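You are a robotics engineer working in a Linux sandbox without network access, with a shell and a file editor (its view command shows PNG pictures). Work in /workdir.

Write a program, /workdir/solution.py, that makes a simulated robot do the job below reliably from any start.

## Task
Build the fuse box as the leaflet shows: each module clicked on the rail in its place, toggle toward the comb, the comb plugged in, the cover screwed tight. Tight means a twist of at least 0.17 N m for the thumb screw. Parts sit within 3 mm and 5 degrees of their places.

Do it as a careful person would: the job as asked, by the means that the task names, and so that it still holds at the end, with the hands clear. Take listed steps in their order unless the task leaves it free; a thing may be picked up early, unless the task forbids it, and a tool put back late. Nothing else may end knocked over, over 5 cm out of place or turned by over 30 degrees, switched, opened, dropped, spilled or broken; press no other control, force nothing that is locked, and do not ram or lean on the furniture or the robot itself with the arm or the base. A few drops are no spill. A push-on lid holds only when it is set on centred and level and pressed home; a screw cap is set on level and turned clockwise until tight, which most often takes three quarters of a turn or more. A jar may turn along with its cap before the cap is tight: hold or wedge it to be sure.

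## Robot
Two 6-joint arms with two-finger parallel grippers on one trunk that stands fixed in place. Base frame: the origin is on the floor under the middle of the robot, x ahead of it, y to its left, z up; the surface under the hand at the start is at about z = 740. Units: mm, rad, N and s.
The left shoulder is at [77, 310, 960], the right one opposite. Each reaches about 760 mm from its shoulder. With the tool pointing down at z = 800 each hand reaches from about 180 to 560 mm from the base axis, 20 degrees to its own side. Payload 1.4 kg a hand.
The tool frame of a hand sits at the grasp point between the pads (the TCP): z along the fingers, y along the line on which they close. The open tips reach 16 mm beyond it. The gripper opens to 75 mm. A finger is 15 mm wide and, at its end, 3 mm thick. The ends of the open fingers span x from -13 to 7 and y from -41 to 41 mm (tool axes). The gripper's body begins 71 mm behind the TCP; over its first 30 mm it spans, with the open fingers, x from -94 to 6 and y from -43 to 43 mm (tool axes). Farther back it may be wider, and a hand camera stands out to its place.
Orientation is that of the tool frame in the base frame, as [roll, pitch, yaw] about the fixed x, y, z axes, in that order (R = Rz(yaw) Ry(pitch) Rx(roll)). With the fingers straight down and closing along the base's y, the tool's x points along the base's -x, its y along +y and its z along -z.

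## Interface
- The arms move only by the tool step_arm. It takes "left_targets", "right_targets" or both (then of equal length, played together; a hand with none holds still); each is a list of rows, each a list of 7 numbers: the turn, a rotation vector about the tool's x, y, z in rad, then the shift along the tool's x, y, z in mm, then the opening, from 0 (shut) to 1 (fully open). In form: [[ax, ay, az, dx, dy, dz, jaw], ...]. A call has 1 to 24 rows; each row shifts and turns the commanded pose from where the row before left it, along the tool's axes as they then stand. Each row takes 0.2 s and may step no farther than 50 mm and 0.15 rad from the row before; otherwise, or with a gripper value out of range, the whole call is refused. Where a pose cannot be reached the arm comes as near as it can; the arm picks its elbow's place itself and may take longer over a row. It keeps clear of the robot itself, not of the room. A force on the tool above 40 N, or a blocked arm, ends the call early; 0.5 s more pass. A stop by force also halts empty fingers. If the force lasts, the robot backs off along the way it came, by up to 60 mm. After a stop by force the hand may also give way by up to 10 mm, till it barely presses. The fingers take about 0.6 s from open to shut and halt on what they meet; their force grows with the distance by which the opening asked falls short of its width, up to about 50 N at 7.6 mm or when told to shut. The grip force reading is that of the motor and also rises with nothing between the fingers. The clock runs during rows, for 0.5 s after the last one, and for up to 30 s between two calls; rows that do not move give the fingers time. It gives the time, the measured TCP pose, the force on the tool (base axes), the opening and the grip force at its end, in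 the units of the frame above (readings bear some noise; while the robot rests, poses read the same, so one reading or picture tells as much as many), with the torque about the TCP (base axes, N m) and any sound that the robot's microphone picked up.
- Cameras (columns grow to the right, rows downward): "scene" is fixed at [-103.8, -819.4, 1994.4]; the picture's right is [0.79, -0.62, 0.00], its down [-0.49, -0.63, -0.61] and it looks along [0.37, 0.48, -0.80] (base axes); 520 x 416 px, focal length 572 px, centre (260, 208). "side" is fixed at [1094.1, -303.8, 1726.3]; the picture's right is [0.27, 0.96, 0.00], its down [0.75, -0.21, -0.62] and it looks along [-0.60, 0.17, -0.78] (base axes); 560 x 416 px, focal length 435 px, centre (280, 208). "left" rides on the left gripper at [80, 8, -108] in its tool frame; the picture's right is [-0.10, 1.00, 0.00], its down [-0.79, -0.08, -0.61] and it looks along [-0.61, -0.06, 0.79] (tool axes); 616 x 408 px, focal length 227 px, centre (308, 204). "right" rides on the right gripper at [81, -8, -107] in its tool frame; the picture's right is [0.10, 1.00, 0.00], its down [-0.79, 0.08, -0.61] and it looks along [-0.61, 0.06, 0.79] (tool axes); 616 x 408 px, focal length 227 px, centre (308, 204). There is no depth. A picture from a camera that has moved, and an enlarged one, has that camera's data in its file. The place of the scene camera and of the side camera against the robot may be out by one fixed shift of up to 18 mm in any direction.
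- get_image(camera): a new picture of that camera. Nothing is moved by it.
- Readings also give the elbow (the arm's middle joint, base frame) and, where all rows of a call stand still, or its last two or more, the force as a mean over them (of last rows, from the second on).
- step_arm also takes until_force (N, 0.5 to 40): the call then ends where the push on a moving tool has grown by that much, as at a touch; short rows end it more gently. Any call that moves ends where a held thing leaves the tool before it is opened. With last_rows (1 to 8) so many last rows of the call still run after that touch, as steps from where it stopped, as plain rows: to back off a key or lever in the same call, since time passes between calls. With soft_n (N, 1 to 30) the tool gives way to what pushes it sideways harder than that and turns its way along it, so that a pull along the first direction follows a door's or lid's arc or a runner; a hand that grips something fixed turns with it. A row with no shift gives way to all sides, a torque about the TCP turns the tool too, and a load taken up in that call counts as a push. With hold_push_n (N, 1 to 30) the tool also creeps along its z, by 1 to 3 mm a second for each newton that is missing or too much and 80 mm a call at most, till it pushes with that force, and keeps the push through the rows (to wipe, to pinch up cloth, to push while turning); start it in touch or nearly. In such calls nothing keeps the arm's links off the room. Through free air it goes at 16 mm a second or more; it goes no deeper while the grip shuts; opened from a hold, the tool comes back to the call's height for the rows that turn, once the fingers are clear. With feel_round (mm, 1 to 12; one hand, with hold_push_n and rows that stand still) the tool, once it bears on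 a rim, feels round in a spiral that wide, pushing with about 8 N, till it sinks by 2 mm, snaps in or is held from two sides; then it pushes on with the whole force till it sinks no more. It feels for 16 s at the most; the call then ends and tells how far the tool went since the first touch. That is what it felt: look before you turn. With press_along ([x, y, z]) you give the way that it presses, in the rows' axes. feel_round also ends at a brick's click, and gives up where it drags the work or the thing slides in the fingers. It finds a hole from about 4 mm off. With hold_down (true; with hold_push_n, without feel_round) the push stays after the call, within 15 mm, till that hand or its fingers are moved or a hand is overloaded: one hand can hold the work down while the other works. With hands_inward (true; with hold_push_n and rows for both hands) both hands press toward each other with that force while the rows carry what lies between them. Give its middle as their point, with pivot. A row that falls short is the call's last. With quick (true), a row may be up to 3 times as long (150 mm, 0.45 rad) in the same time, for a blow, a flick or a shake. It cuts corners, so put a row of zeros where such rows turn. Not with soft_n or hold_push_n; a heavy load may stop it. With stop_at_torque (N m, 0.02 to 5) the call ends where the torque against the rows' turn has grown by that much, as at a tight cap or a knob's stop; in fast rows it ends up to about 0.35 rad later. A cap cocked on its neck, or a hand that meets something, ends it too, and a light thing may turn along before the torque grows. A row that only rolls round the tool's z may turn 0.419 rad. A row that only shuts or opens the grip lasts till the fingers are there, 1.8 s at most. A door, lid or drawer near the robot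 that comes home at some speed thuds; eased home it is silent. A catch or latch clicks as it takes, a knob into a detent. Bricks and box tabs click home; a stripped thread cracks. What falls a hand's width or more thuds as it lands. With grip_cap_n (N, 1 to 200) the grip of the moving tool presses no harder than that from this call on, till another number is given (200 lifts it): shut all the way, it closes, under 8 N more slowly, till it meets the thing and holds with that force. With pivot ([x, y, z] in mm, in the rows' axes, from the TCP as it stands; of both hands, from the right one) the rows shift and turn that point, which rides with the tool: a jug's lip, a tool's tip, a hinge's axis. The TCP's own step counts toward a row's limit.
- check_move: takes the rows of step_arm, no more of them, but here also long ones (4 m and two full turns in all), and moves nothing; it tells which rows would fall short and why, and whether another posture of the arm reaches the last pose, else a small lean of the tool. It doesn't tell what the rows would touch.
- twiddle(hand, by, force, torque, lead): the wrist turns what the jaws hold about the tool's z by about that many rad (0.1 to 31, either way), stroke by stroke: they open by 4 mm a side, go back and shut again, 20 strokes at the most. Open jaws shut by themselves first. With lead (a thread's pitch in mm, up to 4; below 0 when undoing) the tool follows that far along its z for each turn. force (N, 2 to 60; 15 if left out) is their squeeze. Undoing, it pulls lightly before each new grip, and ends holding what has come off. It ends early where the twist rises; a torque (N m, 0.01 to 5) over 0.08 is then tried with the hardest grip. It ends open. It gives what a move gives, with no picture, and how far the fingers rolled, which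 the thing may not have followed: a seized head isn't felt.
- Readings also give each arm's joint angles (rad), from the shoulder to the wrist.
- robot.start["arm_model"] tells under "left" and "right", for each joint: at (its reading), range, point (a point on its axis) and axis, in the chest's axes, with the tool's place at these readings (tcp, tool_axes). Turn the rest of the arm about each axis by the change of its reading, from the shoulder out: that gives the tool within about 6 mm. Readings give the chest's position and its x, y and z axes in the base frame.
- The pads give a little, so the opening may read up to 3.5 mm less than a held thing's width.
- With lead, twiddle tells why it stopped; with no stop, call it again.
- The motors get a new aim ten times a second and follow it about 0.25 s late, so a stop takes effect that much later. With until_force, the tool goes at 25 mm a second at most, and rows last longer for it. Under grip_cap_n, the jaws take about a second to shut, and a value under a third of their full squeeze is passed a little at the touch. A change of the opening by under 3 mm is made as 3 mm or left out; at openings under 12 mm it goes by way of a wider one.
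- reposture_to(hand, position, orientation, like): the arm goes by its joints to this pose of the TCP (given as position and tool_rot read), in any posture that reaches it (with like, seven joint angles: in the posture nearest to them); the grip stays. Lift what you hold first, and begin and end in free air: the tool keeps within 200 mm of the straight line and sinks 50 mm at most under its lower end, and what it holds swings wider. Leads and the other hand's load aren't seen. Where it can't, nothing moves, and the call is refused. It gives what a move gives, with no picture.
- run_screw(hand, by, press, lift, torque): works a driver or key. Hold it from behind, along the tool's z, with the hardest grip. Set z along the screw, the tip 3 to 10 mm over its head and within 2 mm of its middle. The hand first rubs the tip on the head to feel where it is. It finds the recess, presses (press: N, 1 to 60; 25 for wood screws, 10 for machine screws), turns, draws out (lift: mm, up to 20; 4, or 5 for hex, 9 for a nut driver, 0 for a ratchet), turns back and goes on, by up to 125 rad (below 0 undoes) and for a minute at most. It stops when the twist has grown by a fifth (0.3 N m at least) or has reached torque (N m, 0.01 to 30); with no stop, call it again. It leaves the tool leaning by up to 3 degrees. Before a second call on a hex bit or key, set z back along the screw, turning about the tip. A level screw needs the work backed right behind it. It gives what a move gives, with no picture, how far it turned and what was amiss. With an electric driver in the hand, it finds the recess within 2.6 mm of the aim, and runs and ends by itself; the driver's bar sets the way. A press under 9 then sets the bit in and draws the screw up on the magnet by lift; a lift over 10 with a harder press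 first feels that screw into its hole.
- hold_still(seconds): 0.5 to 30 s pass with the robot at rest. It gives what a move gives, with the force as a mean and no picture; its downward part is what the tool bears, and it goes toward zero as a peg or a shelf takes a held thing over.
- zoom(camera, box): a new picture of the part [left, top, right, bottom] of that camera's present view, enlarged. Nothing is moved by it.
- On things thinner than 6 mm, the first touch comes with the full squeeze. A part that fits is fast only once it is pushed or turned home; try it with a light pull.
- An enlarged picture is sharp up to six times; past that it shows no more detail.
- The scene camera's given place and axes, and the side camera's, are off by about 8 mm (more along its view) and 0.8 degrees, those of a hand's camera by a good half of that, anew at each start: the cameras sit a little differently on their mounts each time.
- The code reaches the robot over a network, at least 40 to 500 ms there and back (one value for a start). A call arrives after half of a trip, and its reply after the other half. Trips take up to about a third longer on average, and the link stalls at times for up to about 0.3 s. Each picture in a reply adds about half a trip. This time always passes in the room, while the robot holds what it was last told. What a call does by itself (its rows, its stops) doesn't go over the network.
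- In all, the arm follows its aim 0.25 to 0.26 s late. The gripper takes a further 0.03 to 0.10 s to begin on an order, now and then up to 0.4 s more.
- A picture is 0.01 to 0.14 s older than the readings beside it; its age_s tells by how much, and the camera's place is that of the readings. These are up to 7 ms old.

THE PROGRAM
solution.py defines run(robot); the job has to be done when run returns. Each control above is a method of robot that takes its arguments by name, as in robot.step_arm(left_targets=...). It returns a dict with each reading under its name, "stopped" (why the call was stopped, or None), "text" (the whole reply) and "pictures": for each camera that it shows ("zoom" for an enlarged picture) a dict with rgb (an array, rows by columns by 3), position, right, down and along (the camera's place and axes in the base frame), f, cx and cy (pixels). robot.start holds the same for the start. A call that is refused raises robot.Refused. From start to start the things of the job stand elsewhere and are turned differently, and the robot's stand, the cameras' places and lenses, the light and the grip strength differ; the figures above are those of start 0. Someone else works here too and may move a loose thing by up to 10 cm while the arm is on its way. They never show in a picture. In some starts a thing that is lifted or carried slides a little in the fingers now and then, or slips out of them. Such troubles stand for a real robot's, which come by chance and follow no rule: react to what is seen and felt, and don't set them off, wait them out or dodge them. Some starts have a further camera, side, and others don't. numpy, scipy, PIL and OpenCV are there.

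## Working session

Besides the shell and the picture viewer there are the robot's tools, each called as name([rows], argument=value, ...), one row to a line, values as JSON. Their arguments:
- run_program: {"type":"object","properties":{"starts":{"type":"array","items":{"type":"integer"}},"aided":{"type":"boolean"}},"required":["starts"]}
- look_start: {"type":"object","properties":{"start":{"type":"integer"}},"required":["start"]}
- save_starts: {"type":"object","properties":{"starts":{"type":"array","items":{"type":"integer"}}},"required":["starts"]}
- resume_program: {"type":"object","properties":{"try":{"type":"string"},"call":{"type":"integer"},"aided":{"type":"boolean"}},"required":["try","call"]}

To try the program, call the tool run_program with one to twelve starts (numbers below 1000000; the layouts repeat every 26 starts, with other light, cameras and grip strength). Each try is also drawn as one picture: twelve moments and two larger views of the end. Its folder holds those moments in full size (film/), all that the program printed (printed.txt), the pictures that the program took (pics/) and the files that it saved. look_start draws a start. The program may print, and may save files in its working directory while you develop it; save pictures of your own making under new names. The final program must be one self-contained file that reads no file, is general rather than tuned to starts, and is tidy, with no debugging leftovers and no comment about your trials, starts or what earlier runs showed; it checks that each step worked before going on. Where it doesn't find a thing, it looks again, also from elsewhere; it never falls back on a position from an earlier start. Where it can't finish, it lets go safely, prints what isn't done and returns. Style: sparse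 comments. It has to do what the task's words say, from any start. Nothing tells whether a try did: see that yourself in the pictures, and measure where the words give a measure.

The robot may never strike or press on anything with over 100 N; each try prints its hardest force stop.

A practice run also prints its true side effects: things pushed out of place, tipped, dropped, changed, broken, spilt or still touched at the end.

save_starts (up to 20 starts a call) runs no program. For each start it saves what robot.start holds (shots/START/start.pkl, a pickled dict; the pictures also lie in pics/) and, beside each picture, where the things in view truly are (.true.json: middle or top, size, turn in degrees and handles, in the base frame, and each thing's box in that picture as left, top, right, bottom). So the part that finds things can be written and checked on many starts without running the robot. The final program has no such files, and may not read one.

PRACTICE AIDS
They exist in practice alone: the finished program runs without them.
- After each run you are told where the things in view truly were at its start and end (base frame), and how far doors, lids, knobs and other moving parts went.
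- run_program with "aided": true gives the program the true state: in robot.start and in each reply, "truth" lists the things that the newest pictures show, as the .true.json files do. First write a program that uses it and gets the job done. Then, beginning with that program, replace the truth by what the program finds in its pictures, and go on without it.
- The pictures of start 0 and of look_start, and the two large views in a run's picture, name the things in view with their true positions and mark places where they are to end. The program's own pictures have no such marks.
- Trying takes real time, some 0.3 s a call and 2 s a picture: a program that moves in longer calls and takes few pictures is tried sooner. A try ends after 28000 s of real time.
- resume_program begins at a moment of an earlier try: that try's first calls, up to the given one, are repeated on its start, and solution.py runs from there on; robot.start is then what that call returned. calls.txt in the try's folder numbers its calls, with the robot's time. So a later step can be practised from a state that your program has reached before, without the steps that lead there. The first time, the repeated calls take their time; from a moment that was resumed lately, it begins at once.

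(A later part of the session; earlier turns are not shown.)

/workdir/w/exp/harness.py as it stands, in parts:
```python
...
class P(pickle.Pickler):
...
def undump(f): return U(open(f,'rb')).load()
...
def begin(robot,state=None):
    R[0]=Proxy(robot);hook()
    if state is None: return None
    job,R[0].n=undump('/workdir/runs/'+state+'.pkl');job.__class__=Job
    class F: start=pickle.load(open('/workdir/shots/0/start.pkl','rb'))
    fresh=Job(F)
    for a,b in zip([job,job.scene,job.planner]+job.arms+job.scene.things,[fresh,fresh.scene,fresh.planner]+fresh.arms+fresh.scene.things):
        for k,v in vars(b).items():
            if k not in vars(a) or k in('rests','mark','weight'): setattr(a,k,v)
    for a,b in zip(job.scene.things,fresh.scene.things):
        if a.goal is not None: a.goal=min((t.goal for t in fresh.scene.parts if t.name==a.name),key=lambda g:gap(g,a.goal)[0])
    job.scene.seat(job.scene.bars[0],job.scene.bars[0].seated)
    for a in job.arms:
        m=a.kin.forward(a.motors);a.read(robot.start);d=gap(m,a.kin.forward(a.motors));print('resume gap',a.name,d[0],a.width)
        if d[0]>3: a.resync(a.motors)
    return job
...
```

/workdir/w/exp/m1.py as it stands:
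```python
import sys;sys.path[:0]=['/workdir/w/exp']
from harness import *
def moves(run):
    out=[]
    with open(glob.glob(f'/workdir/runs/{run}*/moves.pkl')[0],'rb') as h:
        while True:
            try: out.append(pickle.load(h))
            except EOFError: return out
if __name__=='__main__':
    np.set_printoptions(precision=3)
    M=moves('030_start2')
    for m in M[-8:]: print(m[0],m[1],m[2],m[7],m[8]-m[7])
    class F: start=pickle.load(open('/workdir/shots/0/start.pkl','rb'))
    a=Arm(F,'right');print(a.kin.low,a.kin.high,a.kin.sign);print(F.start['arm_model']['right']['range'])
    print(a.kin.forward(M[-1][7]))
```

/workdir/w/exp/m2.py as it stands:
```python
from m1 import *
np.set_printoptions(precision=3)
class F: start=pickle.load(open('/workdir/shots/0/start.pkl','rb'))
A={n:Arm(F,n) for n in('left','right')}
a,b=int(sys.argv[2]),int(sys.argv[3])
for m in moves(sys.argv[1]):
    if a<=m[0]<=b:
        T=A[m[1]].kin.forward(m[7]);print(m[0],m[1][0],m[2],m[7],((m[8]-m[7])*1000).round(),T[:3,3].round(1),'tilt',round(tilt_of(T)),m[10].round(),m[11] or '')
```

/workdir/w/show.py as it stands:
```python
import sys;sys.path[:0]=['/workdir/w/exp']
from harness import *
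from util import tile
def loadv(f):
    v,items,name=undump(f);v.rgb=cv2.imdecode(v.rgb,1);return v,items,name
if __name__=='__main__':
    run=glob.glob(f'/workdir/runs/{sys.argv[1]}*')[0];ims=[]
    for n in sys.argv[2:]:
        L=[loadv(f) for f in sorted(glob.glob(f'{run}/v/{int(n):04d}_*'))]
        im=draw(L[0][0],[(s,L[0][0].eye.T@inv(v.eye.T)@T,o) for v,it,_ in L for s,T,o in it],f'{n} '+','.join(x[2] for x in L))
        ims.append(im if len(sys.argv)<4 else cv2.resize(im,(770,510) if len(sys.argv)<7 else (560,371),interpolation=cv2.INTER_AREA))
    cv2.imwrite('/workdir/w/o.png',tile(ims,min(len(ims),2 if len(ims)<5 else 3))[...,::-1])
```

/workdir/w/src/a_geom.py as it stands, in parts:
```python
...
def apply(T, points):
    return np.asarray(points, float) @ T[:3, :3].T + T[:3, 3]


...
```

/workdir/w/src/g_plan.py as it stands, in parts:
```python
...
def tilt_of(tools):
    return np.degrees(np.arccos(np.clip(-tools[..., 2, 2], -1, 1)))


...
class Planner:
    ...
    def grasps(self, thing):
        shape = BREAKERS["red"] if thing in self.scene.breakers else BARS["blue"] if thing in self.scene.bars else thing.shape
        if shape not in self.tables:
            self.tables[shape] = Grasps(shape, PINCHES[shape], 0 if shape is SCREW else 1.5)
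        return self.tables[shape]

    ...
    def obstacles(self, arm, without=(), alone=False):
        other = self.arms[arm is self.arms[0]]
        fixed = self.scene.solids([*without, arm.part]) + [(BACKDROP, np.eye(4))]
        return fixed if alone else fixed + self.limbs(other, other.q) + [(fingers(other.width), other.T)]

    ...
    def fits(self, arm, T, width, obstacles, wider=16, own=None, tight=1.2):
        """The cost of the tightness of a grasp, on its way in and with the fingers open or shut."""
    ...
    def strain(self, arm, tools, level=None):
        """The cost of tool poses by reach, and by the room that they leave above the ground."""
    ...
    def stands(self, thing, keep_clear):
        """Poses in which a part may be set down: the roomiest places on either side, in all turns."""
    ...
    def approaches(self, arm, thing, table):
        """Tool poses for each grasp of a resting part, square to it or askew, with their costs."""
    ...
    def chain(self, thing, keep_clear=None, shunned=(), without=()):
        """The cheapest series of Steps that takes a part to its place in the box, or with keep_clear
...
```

```bash
cd /workdir/w/exp; ls /workdir/runs/031_start{4,6,7,9,13}/*.pkl | tr '\n' ' ' | sed 's#/workdir/runs/##g'; cat > v3.py <<'E'
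from harness import *
J,n=undump('/workdir/runs/031_start7/state150.pkl');S=J.scene;P=J.planner
th=S.bars[0];tb=P.grasps(th);a=J.arms[0];print(a.pinch,tb.G[a.pinch].round(2),inv(a.grasp).round(2),sep='\n')
st=P.stands(th,None);print(len(st),{tuple(T[:2,3].round(-1)) for T in st})
tools=np.array(st)@inv(a.grasp);c=P.strain(a,tools,TABLE);print(np.isfinite(c).sum())
ob=P.obstacles(a,[th],alone=True)
print([ (round(P.fits(a,T,11.9,ob),1)) for T in tools[np.isfinite(c)]])
t=time.time();print(P.chain(th),time.time()-t)
E
python v3.py
```

```text
031_start13/moves.pkl 031_start13/state1114.pkl 031_start13/state130.pkl 031_start13/state195.pkl 031_start13/state256.pkl 031_start13/state305.pkl 031_start13/state399.pkl 031_start13/state453.pkl 031_start13/state514.pkl 031_start13/state527.pkl 031_start13/state691.pkl 031_start13/state832.pkl 031_start13/state85.pkl 031_start13/state973.pkl 031_start4/moves.pkl 031_start4/state159.pkl 031_start4/state163.pkl 031_start6/moves.pkl 031_start6/state212.pkl 031_start6/state228.pkl 031_start6/state237.pkl 031_start6/state243.pkl 031_start6/state249.pkl 031_start6/state255.pkl 031_start6/state86.pkl 031_start7/moves.pkl 031_start7/state133.pkl 031_start7/state150.pkl 031_start7/state159.pkl 031_start7/state165.pkl 031_start7/state171.pkl 031_start7/state177.pkl 031_start7/state86.pkl 031_start9/moves.pkl 031_start9/state220.pkl 031_start9/state266.pkl 031_start9/state324.pkl 031_start9/state330.pkl 031_start9/state336.pkl 031_start9/state342.pkl 031_start9/state348.pkl 031_start9/state86.pkl 202
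[[ 0.7  0.  -0.7 28.6]
 [ 0.  -1.   0.   0. ]
 [-0.7  0.  -0.7 27.7]
 [ 0.   0.   0.   1. ]]
[[ 0.6 -0.  -0.8 29.6]
 [-0.  -1.   0.  -0.2]
 [-0.8 -0.  -0.6 28.2]
 [ 0.   0.   0.   1. ]]
144 {(np.float64(320.0), np.float64(-240.0)), (np.float64(280.0), np.float64(200.0)), (np.float64(270.0), np.float64(290.0)), (np.float64(270.0), np.float64(-430.0)), (np.float64(260.0), np.float64(200.0)), (np.float64(260.0), np.float64(-410.0)), (np.float64(330.0), np.float64(-230.0)), (np.float64(260.0), np.float64(300.0)), (np.float64(260.0), np.float64(-420.0)), (np.float64(280.0), np.float64(300.0)), (np.float64(280.0), np.float64(-420.0)), (np.float64(270.0), np.float64(210.0)), (np.float64(340.0), np.float64(-250.0)), (np.float64(320.0), np.float64(-250.0)), (np.float64(280.0), np.float64(220.0)), (np.float64(270.0), np.float64(310.0)), (np.float64(270.0), np.float64(-410.0)), (np.float64(260.0), np.float64(220.0)), (np.float64(330.0), np.float64(-240.0)), (np.float64(280.0), np.float64(290.0)), (np.float64(280.0), np.float64(-430.0)), (np.float64(270.0), np.float64(200.0)), (np.float64(260.0), np.float64(290.0)), (np.float64(260.0), np.float64(-430.0)), (np.float64(280.0), np.float64(-410.0)), (np.float64(340.0), np.float64(-230.0)), (np.float64(270.0), np.float64(-420.0)), (np.float64(320.0), np.float64(-230.0)), (np.float64(260.0), np.float64(210.0)), (np.float64(280.0), np.float64(210.0)), (np.float64(270.0), np.float64(300.0)), (np.float64(330.0), np.float64(-250.0)), (np.float64(340.0), np.float64(-240.0)), (np.float64(280.0), np.float64(310.0)), (np.float64(270.0), np.float64(220.0)), (np.float64(260.0), np.float64(310.0))}
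0
[]
None 1.4141805171966553
```

```bash
cd /workdir/w; python show.py 031_start9 301 306 308 272; cd exp; cat > v3.py <<'E'
from harness import *
J,n=undump('/workdir/runs/031_start9/state324.pkl');S=J.scene;P=J.planner
th=S.bars[1];tb=P.grasps(th);a=J.arms[0];print(th.T.round(2),th.middle,apply(th.T,th.shape.corners)[:,2].min(),S.boards[0].middle)
tools,cost=P.approaches(a,th,tb);print(np.isfinite(cost).sum())
ob=P.obstacles(a,[th],alone=True)
for i in np.argsort(cost.ravel())[:6]:
    g,v=np.unravel_index(i,cost.shape)
    if np.isfinite(cost[g,v]): print(g,v,tb.width[g],tb.point[g],round(cost[g,v],1),tilt_of(tools[g,v]).round(),P.fits(a,tools[g,v],tb.width[g],ob,own=(th.shape,th.T)))
t=time.time();print(P.chain(th),time.time()-t)
E
python v3.py
```

```text
[[ -0.1   0.    1.  338.8]
 [  1.    0.    0.1 284.5]
 [ -0.    1.   -0.  746.2]
 [  0.    0.    0.    1. ]] [352.7 285.9 746.1] 740.0 [520.  281.3 749. ]
259
352 0 28.0 [-24   0  14] 0.0 0.0 inf
353 0 28.0 [-24   0  14] 0.0 0.0 inf
304 0 28.0 [ 0  0 14] 0.0 0.0 inf
305 0 28.0 [ 0  0 14] 0.0 0.0 inf
400 0 28.0 [24  0 14] 0.0 0.0 inf
401 0 28.0 [24  0 14] 0.0 0.0 inf
None 6.617360830307007
```

View /workdir/w/o.png

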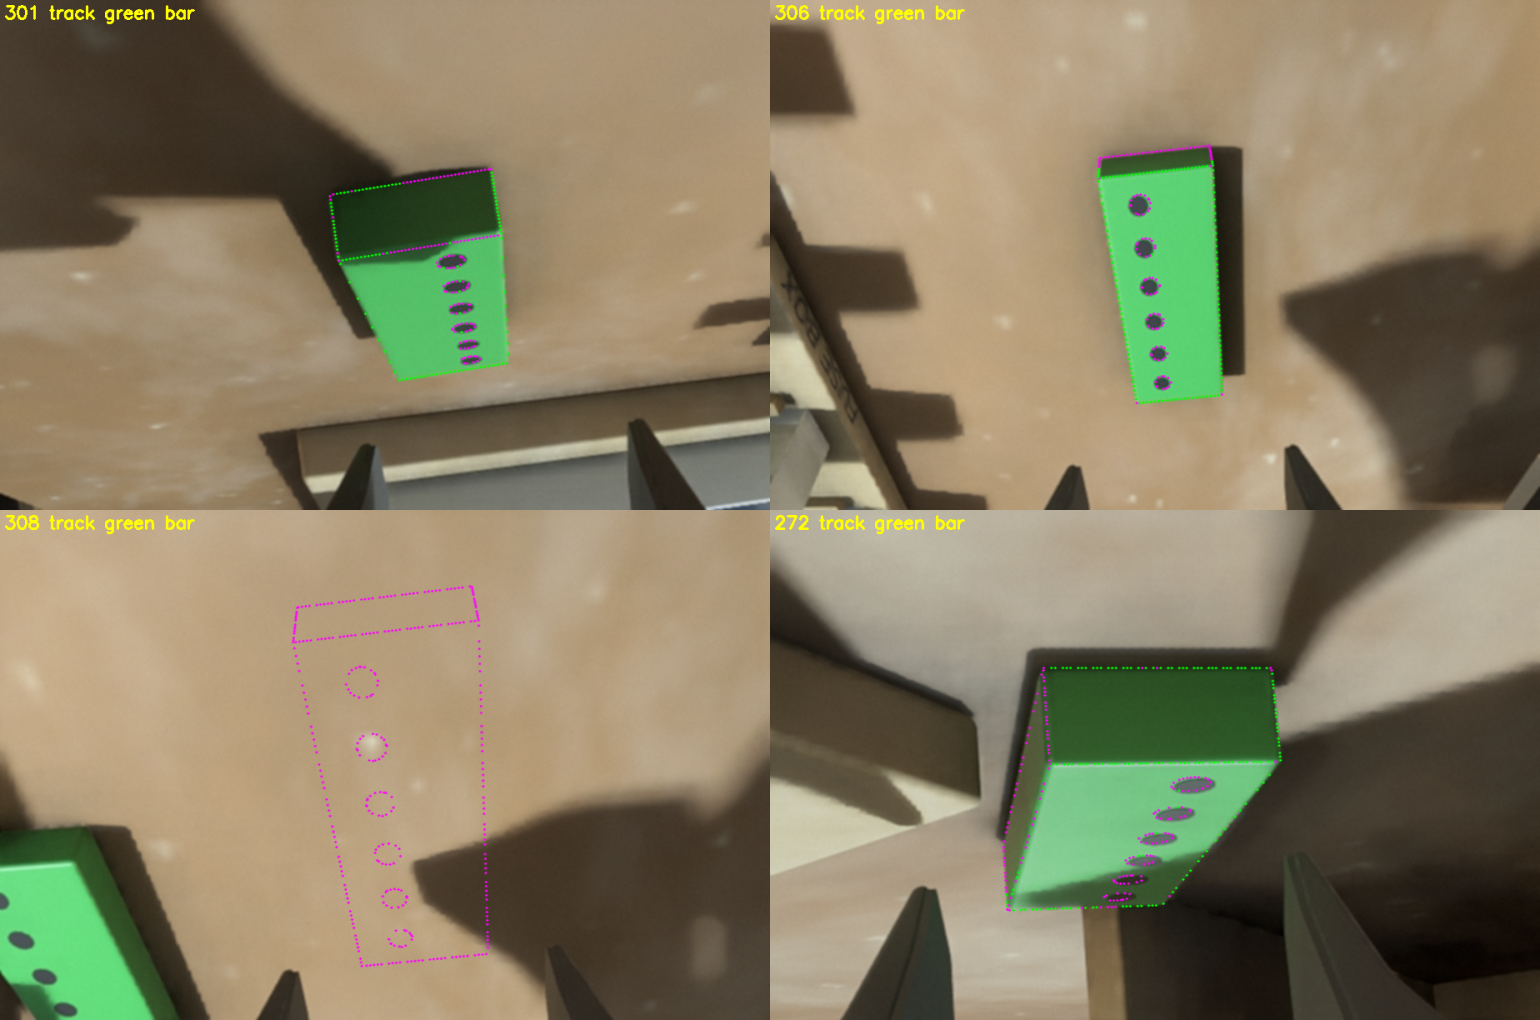

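```bash
cd /workdir/runs; grep -v "^ \|reversal" 031_start13/log.txt | sed -n '/^\[514\] == /,/^\[69[0-9]\] TROUBLE/p' | cut -c1-170; cd ../w/exp; python m2.py 031_start13 515 528; grep "detect" /workdir/runs/031_start4/log.txt | tr '\n' ';'; ls /workdir/runs/031_start4/v | tr '\n' ' '
```

```text
[514] == STATE blue breaker t 888.5 cpu 68.03 wall 965.78
[514] chain blue breaker ['left 44.8 fit']
[517] around breaker board 0.62 454 0.52 [ 1.1 -0.3 -1.5]
[517] around yellow breaker 0.68 306 0.07 [ 0.9 -3.4 -0.6]
[517] track blue breaker 0.62 [ 1.7 -2.8 -0.8] z 751.3
[519] track blue breaker 0.6 [-0.6  1.2  0.9] z 752.3
[524] at grasp [ 0.6  0.6  0.6 -0.  -0.1  0. ]
[525] closed blue breaker 44.6 of 44.8
[526] STOP left stopped in row 5 (left hand): the held thing left the tool; the commanded pose is now the measured one
[527] TROUBLE Trying again: the blue breaker slipped out of the fingers.
[527] == STATE trouble t 914.1 cpu 69.05 wall 983.71
[536] box left 0.39 off [ 1.8 -0.2 -0.7] [-3.1  1.   1.2] surprise 0.8
[543] detect blue breaker 0.0 0
[550] detect blue breaker 0.0 0
[558] detect blue breaker 0.0 0
[617] detect blue breaker 0.0 1
[691] detect blue breaker 0.02 2
[691] TROUBLE Trying again: the blue breaker was not found.
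515 l follow [ 0.034  0.417  0.077 -0.452 -0.005 -1.559] [  7. -27.  10. -13.  -3. -18.] [418.5 355.5 897.6] tilt 2 [10. -1.  1.] 
518 l follow [ 0.023  0.501  0.155 -0.595 -0.013 -1.56 ] [ -9.  18.  17. -21.  -8.  -1.] [421.1 350.4 849. ] tilt 4 [-0.  2.  3.] 
520 l trim [ 0.034  0.501  0.155 -0.602 -0.011 -1.56 ] [  8.  -4.  -4. -15.  -2.  -0.] [422.4 354.5 849. ] tilt 3 [-2. -2. -0.] 
521 l follow [ 0.031  0.51   0.179 -0.635 -0.011 -1.56 ] [  3.  22.  13. -18.   0.  -1.] [421.  353.8 840.4] tilt 3 [ 0. -0.  3.] 
522 l follow [ 0.032  0.518  0.204 -0.676 -0.011 -1.56 ] [  1.  25.   8. -14.   1.  -1.] [420.8 353.9 831.6] tilt 3 [-1.  0.  3.] 
523 l trim [ 0.031  0.518  0.204 -0.679 -0.01  -1.56 ] [  0.  -3.  -6. -17.  14.  -1.] [421.9 353.9 831.8] tilt 3 [-2.  0. -1.] 
524 l follow [ 0.032  0.54   0.216 -0.707 -0.01  -1.56 ] [  1.  22.  11. -16.   3.  -2.] [421.4 353.9 821.4] tilt 3 [-0. -1.  4.] 
525 l grip [ 0.031  0.541  0.216 -0.711 -0.009 -1.56 ] [  1.  22.  10. -13.   3.  -2.] [421.9 354.  821. ] tilt 3 [-0.  0.  4.] 
527 l follow [ 0.03   0.503  0.183 -0.651 -0.011 -1.56 ] [-0. -0. -0.  0. -0.  0.] [424.4 353.6 841.7] tilt 2 [ 1.  0. -0.] stopped in row 5 (left hand): the held thing left the tool; the commanded pose is now the measured one
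[70] detect box 0.61;[85] detect cover 0.52 5;[85] detect orange breaker 0.22 11;[85] detect blue breaker 0.36 9;[85] detect blue breaker 0.27 6;[85] detect yellow breaker 0.25 7;[85] detect yellow breaker 0.23 4;[85] detect red breaker 0.26 4;[85] detect breaker board 0.17;[85] detect cover board 0.36;[85] detect blue bar 0.25 2;[85] detect green bar 0.24 4;[85] detect earth leakage module 0.34 9;[85] detect comb 0.11 11;[85] detect thumb screw 0.4 11;[85] detect thumb screw 0.31 13;[159] detect comb 0.0 11;0018_box.pkl 0025_box.pkl 0040_box.pkl 0040_track_blue_breaker.pkl 0040_track_orange_breaker.pkl 0040_track_red_breaker.pkl 0040_track_yellow_breaker.pkl 0048_box.pkl 0055_box.pkl 0062_track_cover.pkl 0070_box.pkl 0072_box.pkl 0074_box.pkl 0076_box.pkl 0081_box.pkl 0083_box.pkl 0085_box.pkl 0093_box.pkl 0101_box.pkl 0108_box.pkl 0130_box.pkl 0138_box.pkl 0145_box.pkl 0152_box.pkl 0159_box.pkl 
```

View /workdir/runs/031_start13/film.png

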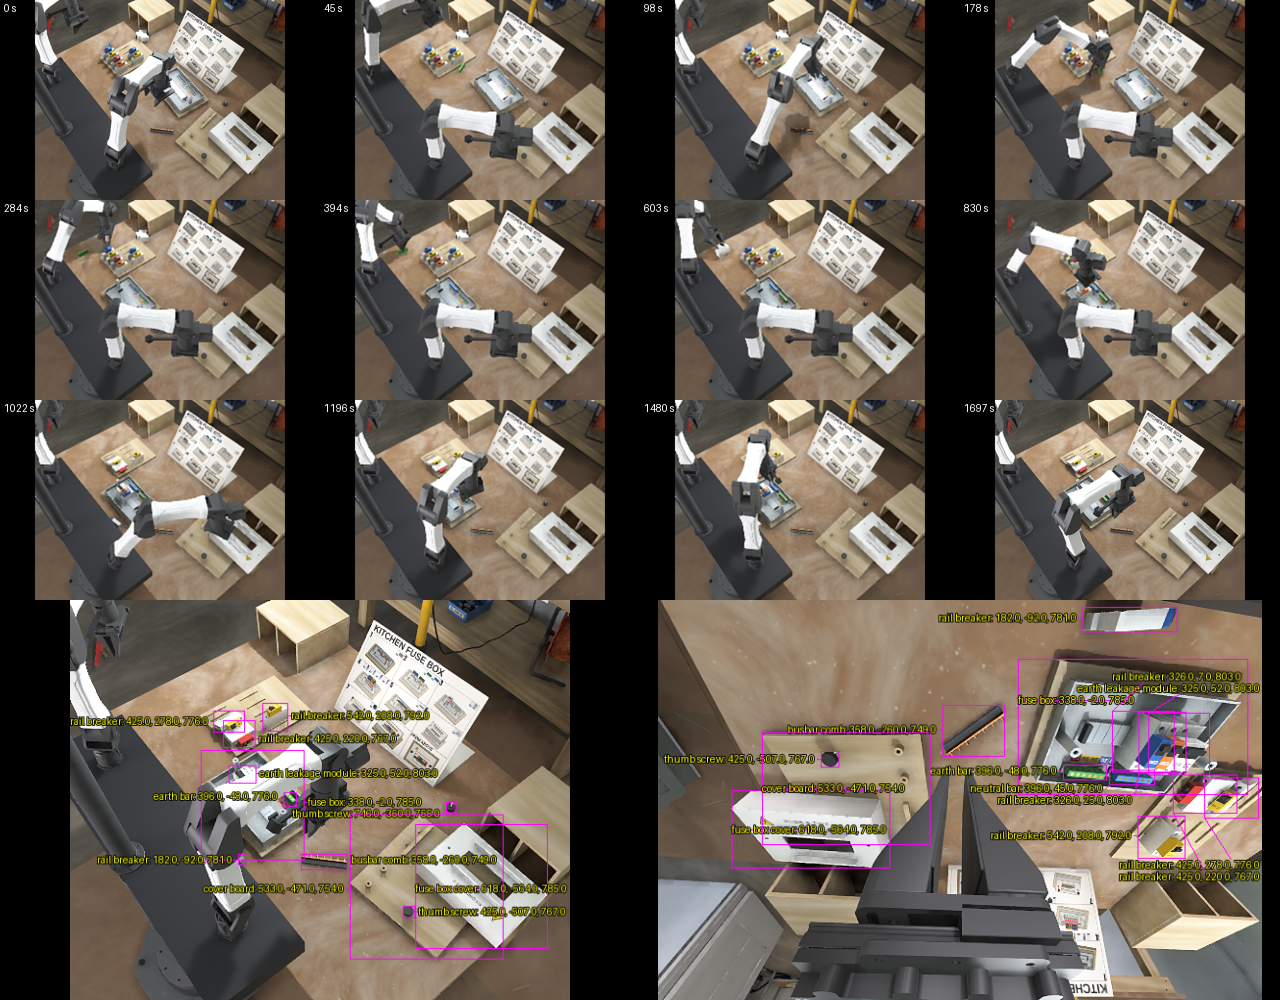

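```bash
cd /workdir/w/exp; cat > v3.py <<'E'
from harness import *
J,n=undump('/workdir/runs/031_start13/state527.pkl');a=J.arms[0];print(a.width,a.jaw,a.held_width,a.heard)
E
python v3.py; python m2.py 031_start13 528 545 | cut -c1-150; ls /workdir/runs/031_start13/v | awk '$0>"0519" && $0<"0560"'; cd ..; python show.py 031_start13 536;  grep -v "^ \|reversal" ../runs/031_start1/log.txt | grep -B8 -A16 "cover slipped" | cut -c1-170
```

```text
7.0 0 44.6 heard: snap
529 l relax [ 0.031  0.503  0.183 -0.651 -0.011 -1.56 ] [-0. -4. -6. -0.  3. -0.] [424.4 353.6 841.7] tilt 2 [-1. -0. -1.] 
530 l follow [ 0.031  0.485  0.146 -0.592 -0.011 -1.559] [ -1. -37. -18.  12.   4.  -1.] [424.8 353.6 856.7] tilt 2 [-2. -0. -4.] 
531 l follow [ 0.031  0.462  0.117 -0.54  -0.011 -1.559] [ -1. -32. -27.  18.   3.  -0.] [423.9 353.6 871.6] tilt 2 [ 0.  1. -5.] 
532 l follow [ 0.031  0.443  0.081 -0.484 -0.011 -1.559] [ -1. -32. -26.  18.   3.  -0.] [423.6 353.7 887.2] tilt 2 [-0.  0. -5.] 
534 r relax [-0.762 -0.002  0.069 -0.185 -0.015  0.033] [ 2.  0. -5.  1. -1. -0.] [ 239.9 -477.1 1023.7] tilt 7 [-3.  3. -3.] 
535 l follow [-0.833  0.248 -0.198 -0.182 -0.019  0.062] [ -6. -31. -20.  12.  11.  17.] [ 271.2   59.2 1019.7] tilt 8 [ 1.  1. -5.] 
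537 l follow [ 0.134  0.497 -0.292 -0.156 -0.007  0.077] [  6.  22. -21.  11.  -7. -15.] [399.8 341.6 963. ] tilt 3 [-11.  -1.  -4.] 
544 l follow [ 0.191  0.496 -0.26  -0.197 -0.007  1.139] [  7.   0.  12. -16.  -4.  16.] [431.1 329.9 954.1] tilt 2 [4. 0. 2.] 
0519_track_blue_breaker.pkl
0536_box.pkl
[955] around cover board 0.46 159 0.11 [-2.5  0.8 -4.1]
[955] track cover 0.7 [-0.5 -0.7 -4.9] z 748.9
[957] track cover 0.62 [ 0.2  0.8 -0.5] z 747.8
[962] at grasp [ 0.5 -1.2 -0.5 -0.1 -0.3 -0.1]
[963] closed cover 5.5 of 6.2
[966] held cover 0.38 0.54 [-0.3  0.  -1.1  0.2  0.5  0.1]
[966] chain cover ['right 6.2 fit']
[967] STOP right stopped in row 8 (right hand): the held thing left the tool; the commanded pose is now the measured one
[968] TROUBLE Trying again: the cover slipped out of the fingers.
[968] == STATE trouble t 1321.3 cpu 96.58 wall 1463.21
[978] box left 0.48 off [ 3.   0.6 -1.1] [-2.9 10.2  2.5] surprise 1.8
[987] detect cover 0.47 1
[987] chain cover ['right 6.2 fit']
[990] around cover board 0.48 213 0.14 [ 2.  -1.  -2.7]
[990] track cover 0.72 [ 1.  -0.2 -3.8] z 749.2
[992] track cover 0.61 [-2.9  2.2 -3.6] z 749.4
[999] at grasp [ 1.1  1.2 -1.1  0.3 -0.1 -0.1]
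[1000] closed cover 5.7 of 6.2
[1003] held cover 0.14 0.51 [ 0.2 -0.  -4.3  0.4 -1.6 -0.1]
[1003] chain cover ['right 6.2 fit']
[1007] held cover 0.17 0.59 [-0.  -0.1  4.6 -0.2 -0.1  0.3]
[1008] box right 0.42 off [ 3.1 -2.1  0.5] [-2.1 -1.2 -6.1] surprise 1.3
[1009] held cover 0.58 0.62 [0. 0. 0. 0. 0. 0.]
[1014] box right 0.4 off [-0.3 -1.1  0.6] [-1.3  2.8 -2.1] surprise 0.4
[1015] held cover 0.58 0.62 [0. 0. 0. 0. 0. 0.]
```

View /workdir/w/o.png

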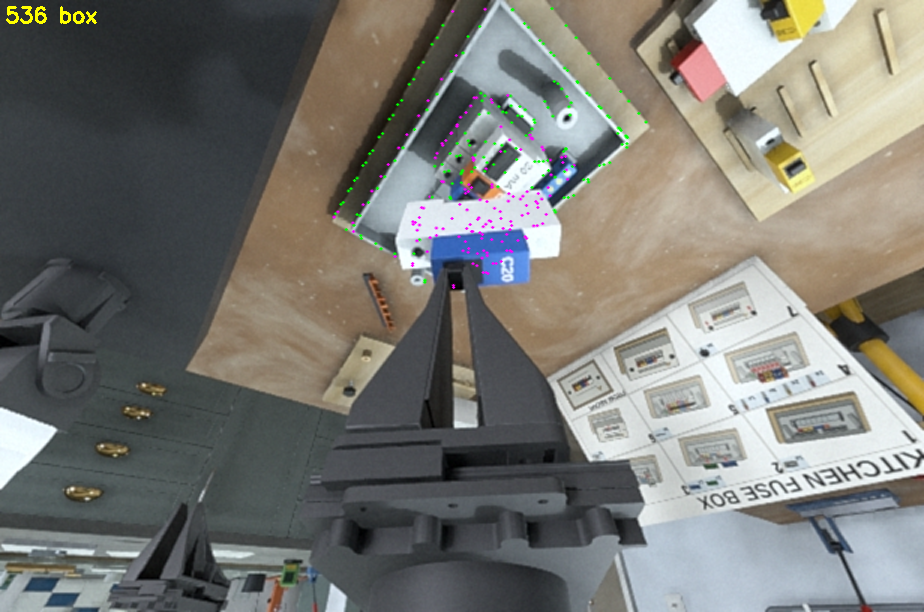

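```bash
cd /workdir/runs; grep -v "reversal" 031_start0/log.txt | sed -n '/== STATE yellow/,/^\[945\] TROUBLE/p' | grep -v "box left\|held.*0. 0. 0. 0. 0. 0\|around" | sed -n '/chain red/,$p' | cut -c1-130; grep -v "^ \|reversal" 031_start1/log.txt | sed -n '/^\[1015\] held/,/^\[1025\] TROUBLE/p' | cut -c1-130;  ls 031_start0/v | awk '$0>"0925" && $0<"0950"' | tr '\n' ' '
```

```text
[698] chain red breaker ['left 44.8 fit']
[701] track red breaker 0.6 [ 0.8 -0.7 -2.2] z 750.0
[703] track red breaker 0.61 [-0.8 -1.2 -0.3] z 749.7
[706] at grasp [ 0.4 -0.1  0.3 -0.  -0.1 -0.4]
[707] closed red breaker 44.3 of 44.8
[710] held red breaker 0.42 0.49 [ 0.5  0.1 -0.  -0.2  0.8  0.4]
[710] chain red breaker ['left 44.8 fit']
[724] aligned 83 [ 3.3 -2.  -1.2 -1.  -0.8  0.2]
[730] aligned 83 [ 2.  -2.3 -1.5 -0.9 -0.8  0.1]
[736] aligned 83 [ 1.9 -2.5 -1.2 -1.  -0.8  0.1]
[742] aligned 83 [ 2.  -2.7 -1.  -1.1 -0.8  0.1]
[752] aligned 25 [ 0.5 -0.3 -2.8  0.8  0.6  0. ]
[759] aligned 6.5 [-1.   0.9  1.4  0.4  0.4 -0.1]
[763] aligned 6.5 [-0.2  0.3  1.4  0.2  0.3 -0.3]
[764]   dip [0. 0. 0.] [ 0.2 -0.3 10.4 -0.   0.2 -0.3] [-0.1  0.1  2.4]
[765]   feed 7.86 [ 0.  -0.6  8.4 -0.2  0.   0.1] [  9.1 -14.   -1.6]
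[766]   feed 5.36 [ 0.2  0.2  4.9 -0.  -0.   0.1] [-1.9  5.2  0.9]
[767]   feed 2.86 [ 0.4 -0.2  4.9 -0.1 -0.1  0.2] [ 1.2 -3.8  0. ]
[768]   feed 0.36 [ 0.3 -0.1  2.9 -0.1 -0.1  0.1] [-0.1 -0.6  2.7]
[769]   feed -2.14 [ 0.2 -0.6  0.7 -0.2  0.   0.1] [ 1.9 -3.9  6. ]
[770]   feed -4.64 [ 0.1 -0.5  0.5 -0.2  0.   0.1] [-2.3  1.8  3.6]
[771]   press 8 [-0.6  0.5 -2.4 -0.1  0.1  0.1] [ 5.3 -8.2 15.4]
[772]   press 13 [-0.9  0.3 -2.6 -0.2  0.1  0.1] [ 0.7 -2.  18.4]
[773]   press 18 [-1.6  1.3 -4.2  0.   0.3  0.1] [-0.5 -0.2 23.5]
[774] heard: snap
[774]   press 22 [-3.3  3.  -8.3  0.4  0.7  0.1] [-1.4  1.4 27.4]
[782] inspect red breaker 0.56 [-0.1 -0.1  0.3 -0.4  0.   0. ]
[782] == STATE red breaker t 1053.0 cpu 86.09 wall 1209.58
[782] chain comb ['right 11.8 air', 'left 6.6 fit']
[787] track comb 0.45 [-7.5 -0.1 -0.6] z 739.2
[789] track comb 0.46 [-0.2  0.9  0.4] z 739.2
[792] at grasp [ 0.4  0.7  0.5 -0.4 -0.  -0.2]
[793] closed comb 10.9 of 11.8
[796] held comb 0.22 0.48 [ 0.7  0.1  1.   0.3 -0.1  1.1]
[796] chain comb ['right 11.8 air', 'left 6.6 fit']
[799] held comb 0.38 0.43 [ 0.3  0.1  1.6 -0.6 -1.2  0.3]
[803] offered 0.51 [0.5 5.  7.9 2.4 1.1 2.6]
[805] offered 0.57 [-2.6  2.9  2.3  1.8  1.1  0.5]
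[813] closed comb 0.0 of 6.6
[815] TROUBLE Trying again: the fingers missed the comb.
[815] == STATE trouble t 1117.6 cpu 89.53 wall 1272.76
[823] chain comb ['right 11.8 air', 'left 6.6 fit']
[832] offered 0.52 [2.3 6.2 8.  2.5 0.9 2.1]
[834] offered 0.54 [-4.6  4.5  4.8  1.4  2.9 -1.3]
[840] closed comb 0.0 of 6.6
[842] TROUBLE Trying again: the fingers missed the comb.
[842] == STATE trouble t 1174.6 cpu 92.03 wall 1339.54
[850] chain comb ['right 11.8 air', 'left 6.6 fit']
[859] offered 0.5 [0.  5.4 7.4 2.6 0.8 2.3]
[861] offered 0.47 [ 1.6 -4.5 -1.6 -4.3 -1.2 -2.6]
[866] closed comb 6.3 of 6.6
[872] held comb 0.36 0.5 [-1.1  0.4  1.5 -2.1 -1.   0.1]
[874] chain comb ['left 6.6 fit']
[878] held comb 0.36 0.4 [-0.1  0.6 -0.8 -1.9 -0.8 -0.1]
[888] aligned 9.6 [ 1.4 -0.9 -0.2 -0.   0.2  0. ]
[891] aligned 9.6 [ 0.1 -0.5  0.1  0.2  0.3 -0.1]
[892]   dip [0. 0. 0.] [-0.  -0.4  9.3  0.2  0.3 -0.1] [-3.2  6.7  1.5]
[893]   feed 6.8 [ 0.2 -1.1  8.5 -0.2 -0.   0.4] [ 4.8 -5.7  1.2]
[894]   feed 4.3 [ 0.2 -0.9  8.  -0.2 -0.1  0.4] [0.4 0.2 5.7]
[895]   feed 1.8 [ 1.4 -2.1  0.8 -0.3 -0.3  0.3] [ 1.5 -0.1  2.6]
[896]   feed -0.7 [ 1.3 -1.8  0.5 -0.3 -0.2  0.3] [ 4.5 -6.3  2.7]
[897]   feed -3.2 [ 2.  -2.6  0.2 -0.5 -0.3 -0. ] [ 2.  -3.   6.2]
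[898]   press 8 [ 1.3 -1.5 -3.6 -0.2 -0.1 -0.1] [ 0.4 -0.7 11.9]
[899]   press 13 [ 1.4 -1.7 -4.7 -0.1 -0.1 -0.1] [ 1.5 -3.  17.7]
[900]   press 18 [ 0.3 -0.7 -6.   0.1  0.1 -0.1] [ 0.2 -1.3 21.8]
[901]   press 22 [-0.5  0.4 -7.3  0.3  0.2 -0.1] [-1.1  1.8 25.8]
[902]   press 26 [ -1.6   1.9 -11.8   0.8   0.6  -0.1] [ 0.2 -1.5 28.8]
[903]   press 30 [ -1.9   2.1 -12.4   0.9   0.7  -0.1] [-1.3  0.5 31.8]
[904] click False
[906] held comb 0.24 0.31 [-4.6 -0.2  4.3 -0.1 -7.5 -0.5]
[906] comb at [ 0.3 -5.3 -6.7 -7.3 -0.1  0.9]
[913] inspect comb 0.37 [ 1.2 -0.2  1.6  0.6  1.2 -0.3]
[913] == STATE comb t 1288.0 cpu 98.99 wall 1495.35
[913] chain cover ['right 6.2 fit']
[919] track cover 0.76 [-4.5 -4.5 -2.2] z 741.6
[921] track cover 0.67 [-0.2  1.1 -0.3] z 741.7
[928] at grasp [ 0.1 -1.  -0.1 -0.3  0.1  0.2]
[929] closed cover 5.7 of 6.2
[932] held cover 0.52 0.62 [-0.2  0.8 -1.7 -1.   0.2 -0.1]
[932] chain cover ['right 6.2 fit']
[936] held cover 0.2 0.65 [-0.4 -0.1  4.   0.1 -0.2  0.1]
[937] box right 0.47 off [ 2.  -5.1  3. ] [-12.3   8.7   0.8] surprise 2.0
[945] box not seen 0.34
[945] TROUBLE Trying again: the box was not seen.
[1015] held cover 0.58 0.62 [0. 0. 0. 0. 0. 0.]
[1015] aligned 56 [ 3.5  0.2 -0.1  0.2 -0.3 -0.2]
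[1017] box right 0.4 off [-0.3 -1.   1.2] [-6.7 -1.1 -1.5] surprise 0.6
[1018] held cover 0.59 0.63 [0. 0. 0. 0. 0. 0.]
[1018] aligned 56 [ 1.4 -0.5  0.1 -0.  -0.   0. ]
[1025] box not seen 0.0
[1025] TROUBLE Trying again: the box was not seen.
0932_held.pkl 0936_held.pkl 0937_box.pkl 0938_held.pkl 0938_sight.pkl 0945_box.pkl 
```

```bash
cd /workdir/runs; grep -v "reversal" 031_start1/log.txt | sed -n '/== STATE red/,/== STATE comb/p' | grep -v "box left\|box right\|held.*0. 0. 0. 0. 0. 0\|around" | cut -c1-130; cd ../w;  python show.py 031_start0 906 913 937 945
```

```text
[833] == STATE red breaker t 1101.1 cpu 78.28 wall 1217.89
[833] chain comb ['right 11.8 air', 'left 6.6 fit']
[839] track comb 0.44 [-5.3 -1.8 -1.6] z 738.6
[841] track comb 0.46 [-0.9  0.5  0.1] z 738.5
[845] at grasp [-0.7 -0.7 -0.4  0.   0.  -0.1]
[846] closed comb 10.9 of 11.8
[849] chain comb ['right 11.8 air', 'left 6.6 fit']
[852] held comb 0.39 0.44 [ 0.   0.   1.6 -0.5 -0.   0.5]
[856] offered 0.5 [2.5 3.3 4.8 1.5 0.6 1.4]
[858] offered 0.67 [-3.4  3.8  3.4  2.4  0.8  1.2]
[869] closed comb 5.8 of 6.6
[875] held comb 0.29 0.6 [-2.3  1.6  6.6 -4.6 -2.   0.2]
[877] chain comb ['left 6.6 fit']
[891] aligned 9.6 [ 1.8  0.2 -1.9  0.2  0.3 -0.3]
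[895] aligned 9.6 [ 0.4  0.7  0.8  0.3  0.3 -0.4]
[896]   dip [0. 0. 0.] [ 1.1 -0.3 13.  -0.1  0.1 -0.4] [-2.9  5.1  1.5]
[897]   feed 10.51 [ 2.  -2.  11.8 -0.5 -0.2 -0.2] [ 3.3 -5.5  1.6]
[898]   feed 8.01 [ 2.  -2.2 10.9 -0.5 -0.2  0.1] [-1.1  2.3  1.2]
[899]   feed 5.51 [ 1.  -0.7  6.8 -0.3 -0.1  0.1] [ 0.9 -1.   2.6]
[900]   feed 3.01 [ 1.  -0.6  3.9 -0.4 -0.2  0.1] [ 1.2 -0.1  1.7]
[901]   feed 0.51 [ 0.8 -0.3  3.2 -0.3 -0.1  0.2] [-1.8  3.6  0.7]
[902]   feed -1.99 [ 1.  -0.7 -0.  -0.5 -0.2  0.2] [ 1.4 -2.4  4. ]
[903]   feed -4.49 [ 1.1 -0.9 -0.2 -0.5 -0.2  0.2] [-4.1  6.9  1.1]
[904]   press 8 [ 0.3 -0.5 -2.8 -0.3  0.   0.2] [-2.9  4.7  9.5]
[905]   press 13 [-0.4 -0.9 -4.  -0.3  0.2  0.1] [-3.2  5.6 14.9]
[906]   press 18 [-1.  -1.2 -4.8 -0.1  0.4  0.1] [-1.5  3.  20.6]
[907]   press 22 [-2.2  0.1 -6.3  0.2  0.5  0. ] [ 0.6 -0.1 25.7]
[908]   press 26 [ -3.8   1.2 -10.2   0.6   1.   -0. ] [ 0.   0.1 28.2]
[909]   press 30 [ -4.3   2.  -12.3   0.9   1.1  -0.1] [-0.4  0.9 31.3]
[910] click False
[912] held comb 0.3 0.4 [ 0.1  0.5 -2.4 -0.9 -1.  -0.2]
[912] comb at [ 1.   0.5  0.3 -0.7 -0.7  0.2]
[919] inspect comb 0.5 [ 0.8  0.6  0.8 -0.1  0.3  0.1]
[919] == STATE comb t 1232.7 cpu 86.88 wall 1382.53
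```

View /workdir/w/o.png

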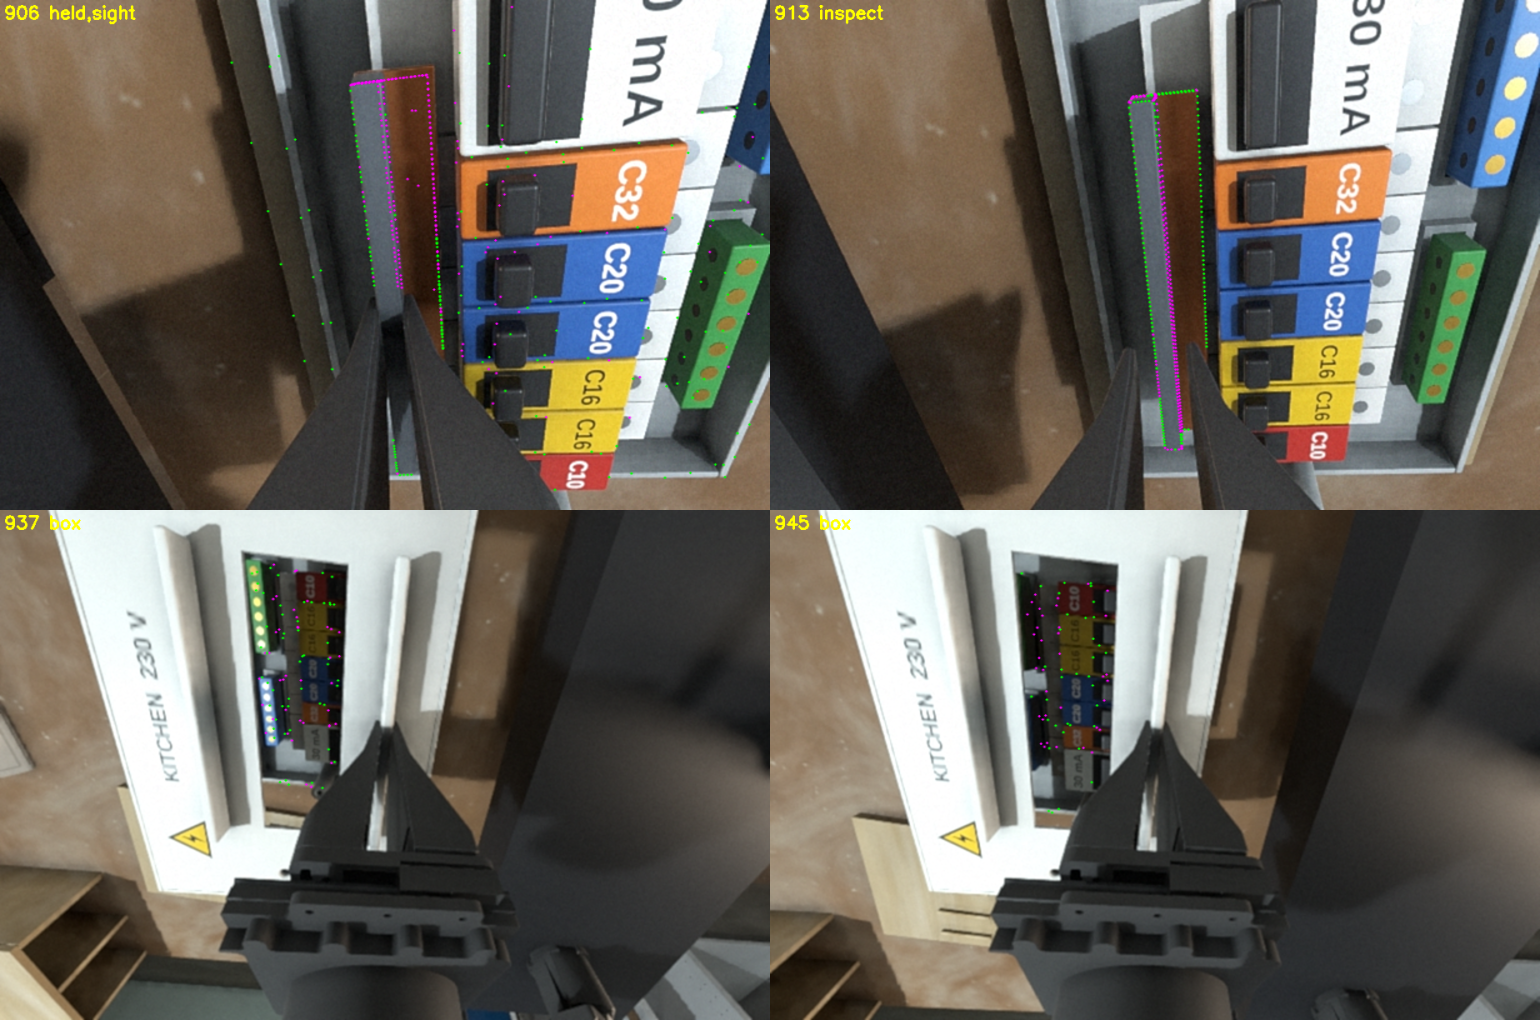

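```bash
cd /workdir; ls runs | head -12 | tr '\n' ' '; ls runs/001_start0 runs/002_start0 runs/003_start0 2>/dev/null | tr '\n' ' '; ls w/*.png | tr '\n' ' '; ls -la runs/001_start0/pics | head -20
```

```text
002_start6 004_start2 005_start2 005_start21 006_start2 006_start25 006_start7 007_start2 007_start7 008_start10 008_start2 009_start10 w/a.png w/b.png w/c.png w/m.png w/o.png w/o2.png w/s.png w/v.png ls: cannot access 'runs/001_start0/pics': No such file or directory
```

```bash
cd /workdir; for d in runs/002_start6 runs/004_start2 runs/005_start2; do echo $d; ls $d | tr '\n' ' '; ls $d/pics | head -30 | tr '\n' ' '; done; df -h /workdir | tail -1; du -sh runs; ls runs/031_start0/pics | sed -n 1,40p | tr '\n' ' '
```

```text
runs/002_start6
calls.txt film.png printed.txt solution.py runs/004_start2
calls.txt film.png printed.txt solution.py runs/005_start2
calls.txt film.png printed.txt right.pkl solution.py /dev/vda        252G  4.7G   77G   6% /
3.2G	runs
000_left.json 000_left.png 000_right.json 000_right.png 000_scene.json 000_scene.png 000_side.json 000_side.png 003_zoom.json 003_zoom.png 005_zoom.json 005_zoom.png 008_zoom.json 008_zoom.png 011_zoom.json 011_zoom.png 015_zoom.json 015_zoom.png 016_zoom.json 016_zoom.png 017_zoom.json 017_zoom.png 018_zoom.json 018_zoom.png 020_zoom.json 020_zoom.png 021_zoom.json 021_zoom.png 023_zoom.json 023_zoom.png 024_zoom.json 024_zoom.png 025_zoom.json 025_zoom.png 026_zoom.json 026_zoom.png 027_zoom.json 027_zoom.png 028_zoom.json 028_zoom.png ls: cannot access 'runs/002_start6/pics': No such file or directory
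ls: cannot access 'runs/004_start2/pics': No such file or directory
ls: cannot access 'runs/005_start2/pics': No such file or directory
```

```bash
cd /workdir/w; ls ../runs/031_start1/v | awk '$0>"1005" && $0<"1030"' | tr '\n' ' '; python show.py 031_start1 1009 1018 1025 1142
```

```text
1007_held.pkl 1008_box.pkl 1009_held.pkl 1009_sight.pkl 1014_box.pkl 1015_held.pkl 1015_sight.pkl 1017_box.pkl 1018_held.pkl 1018_sight.pkl 1025_box.pkl 
```

View /workdir/w/o.png

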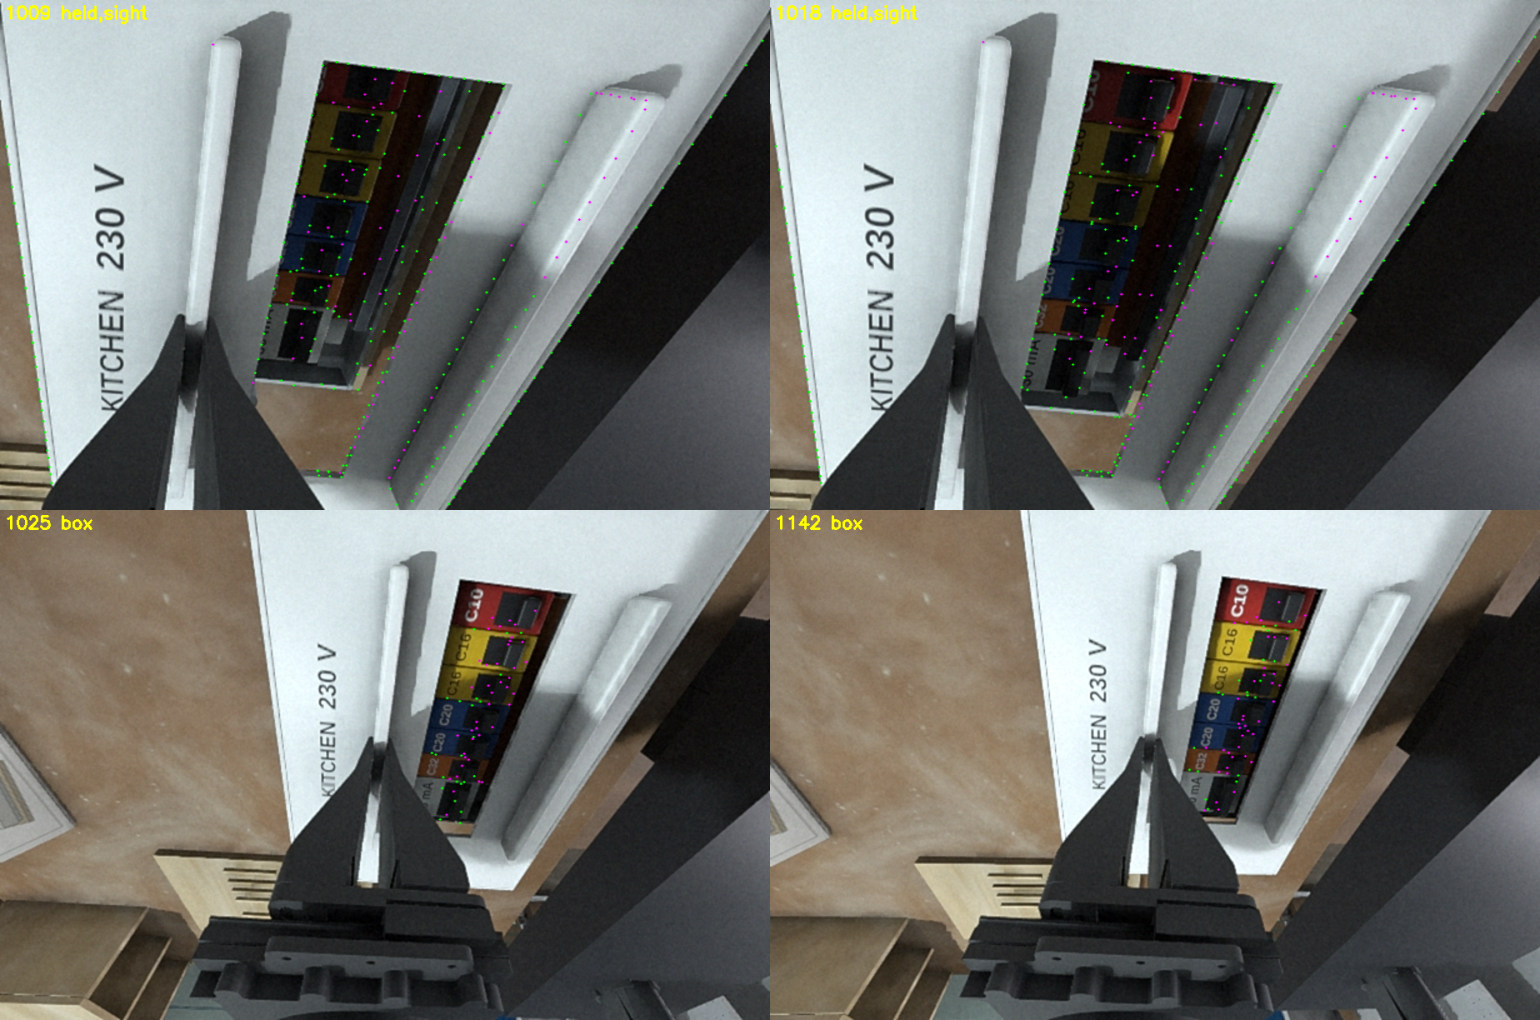

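```bash
cd /workdir/w; python show.py 031_start0 789 799 805 861
```

```text
(no output)
```

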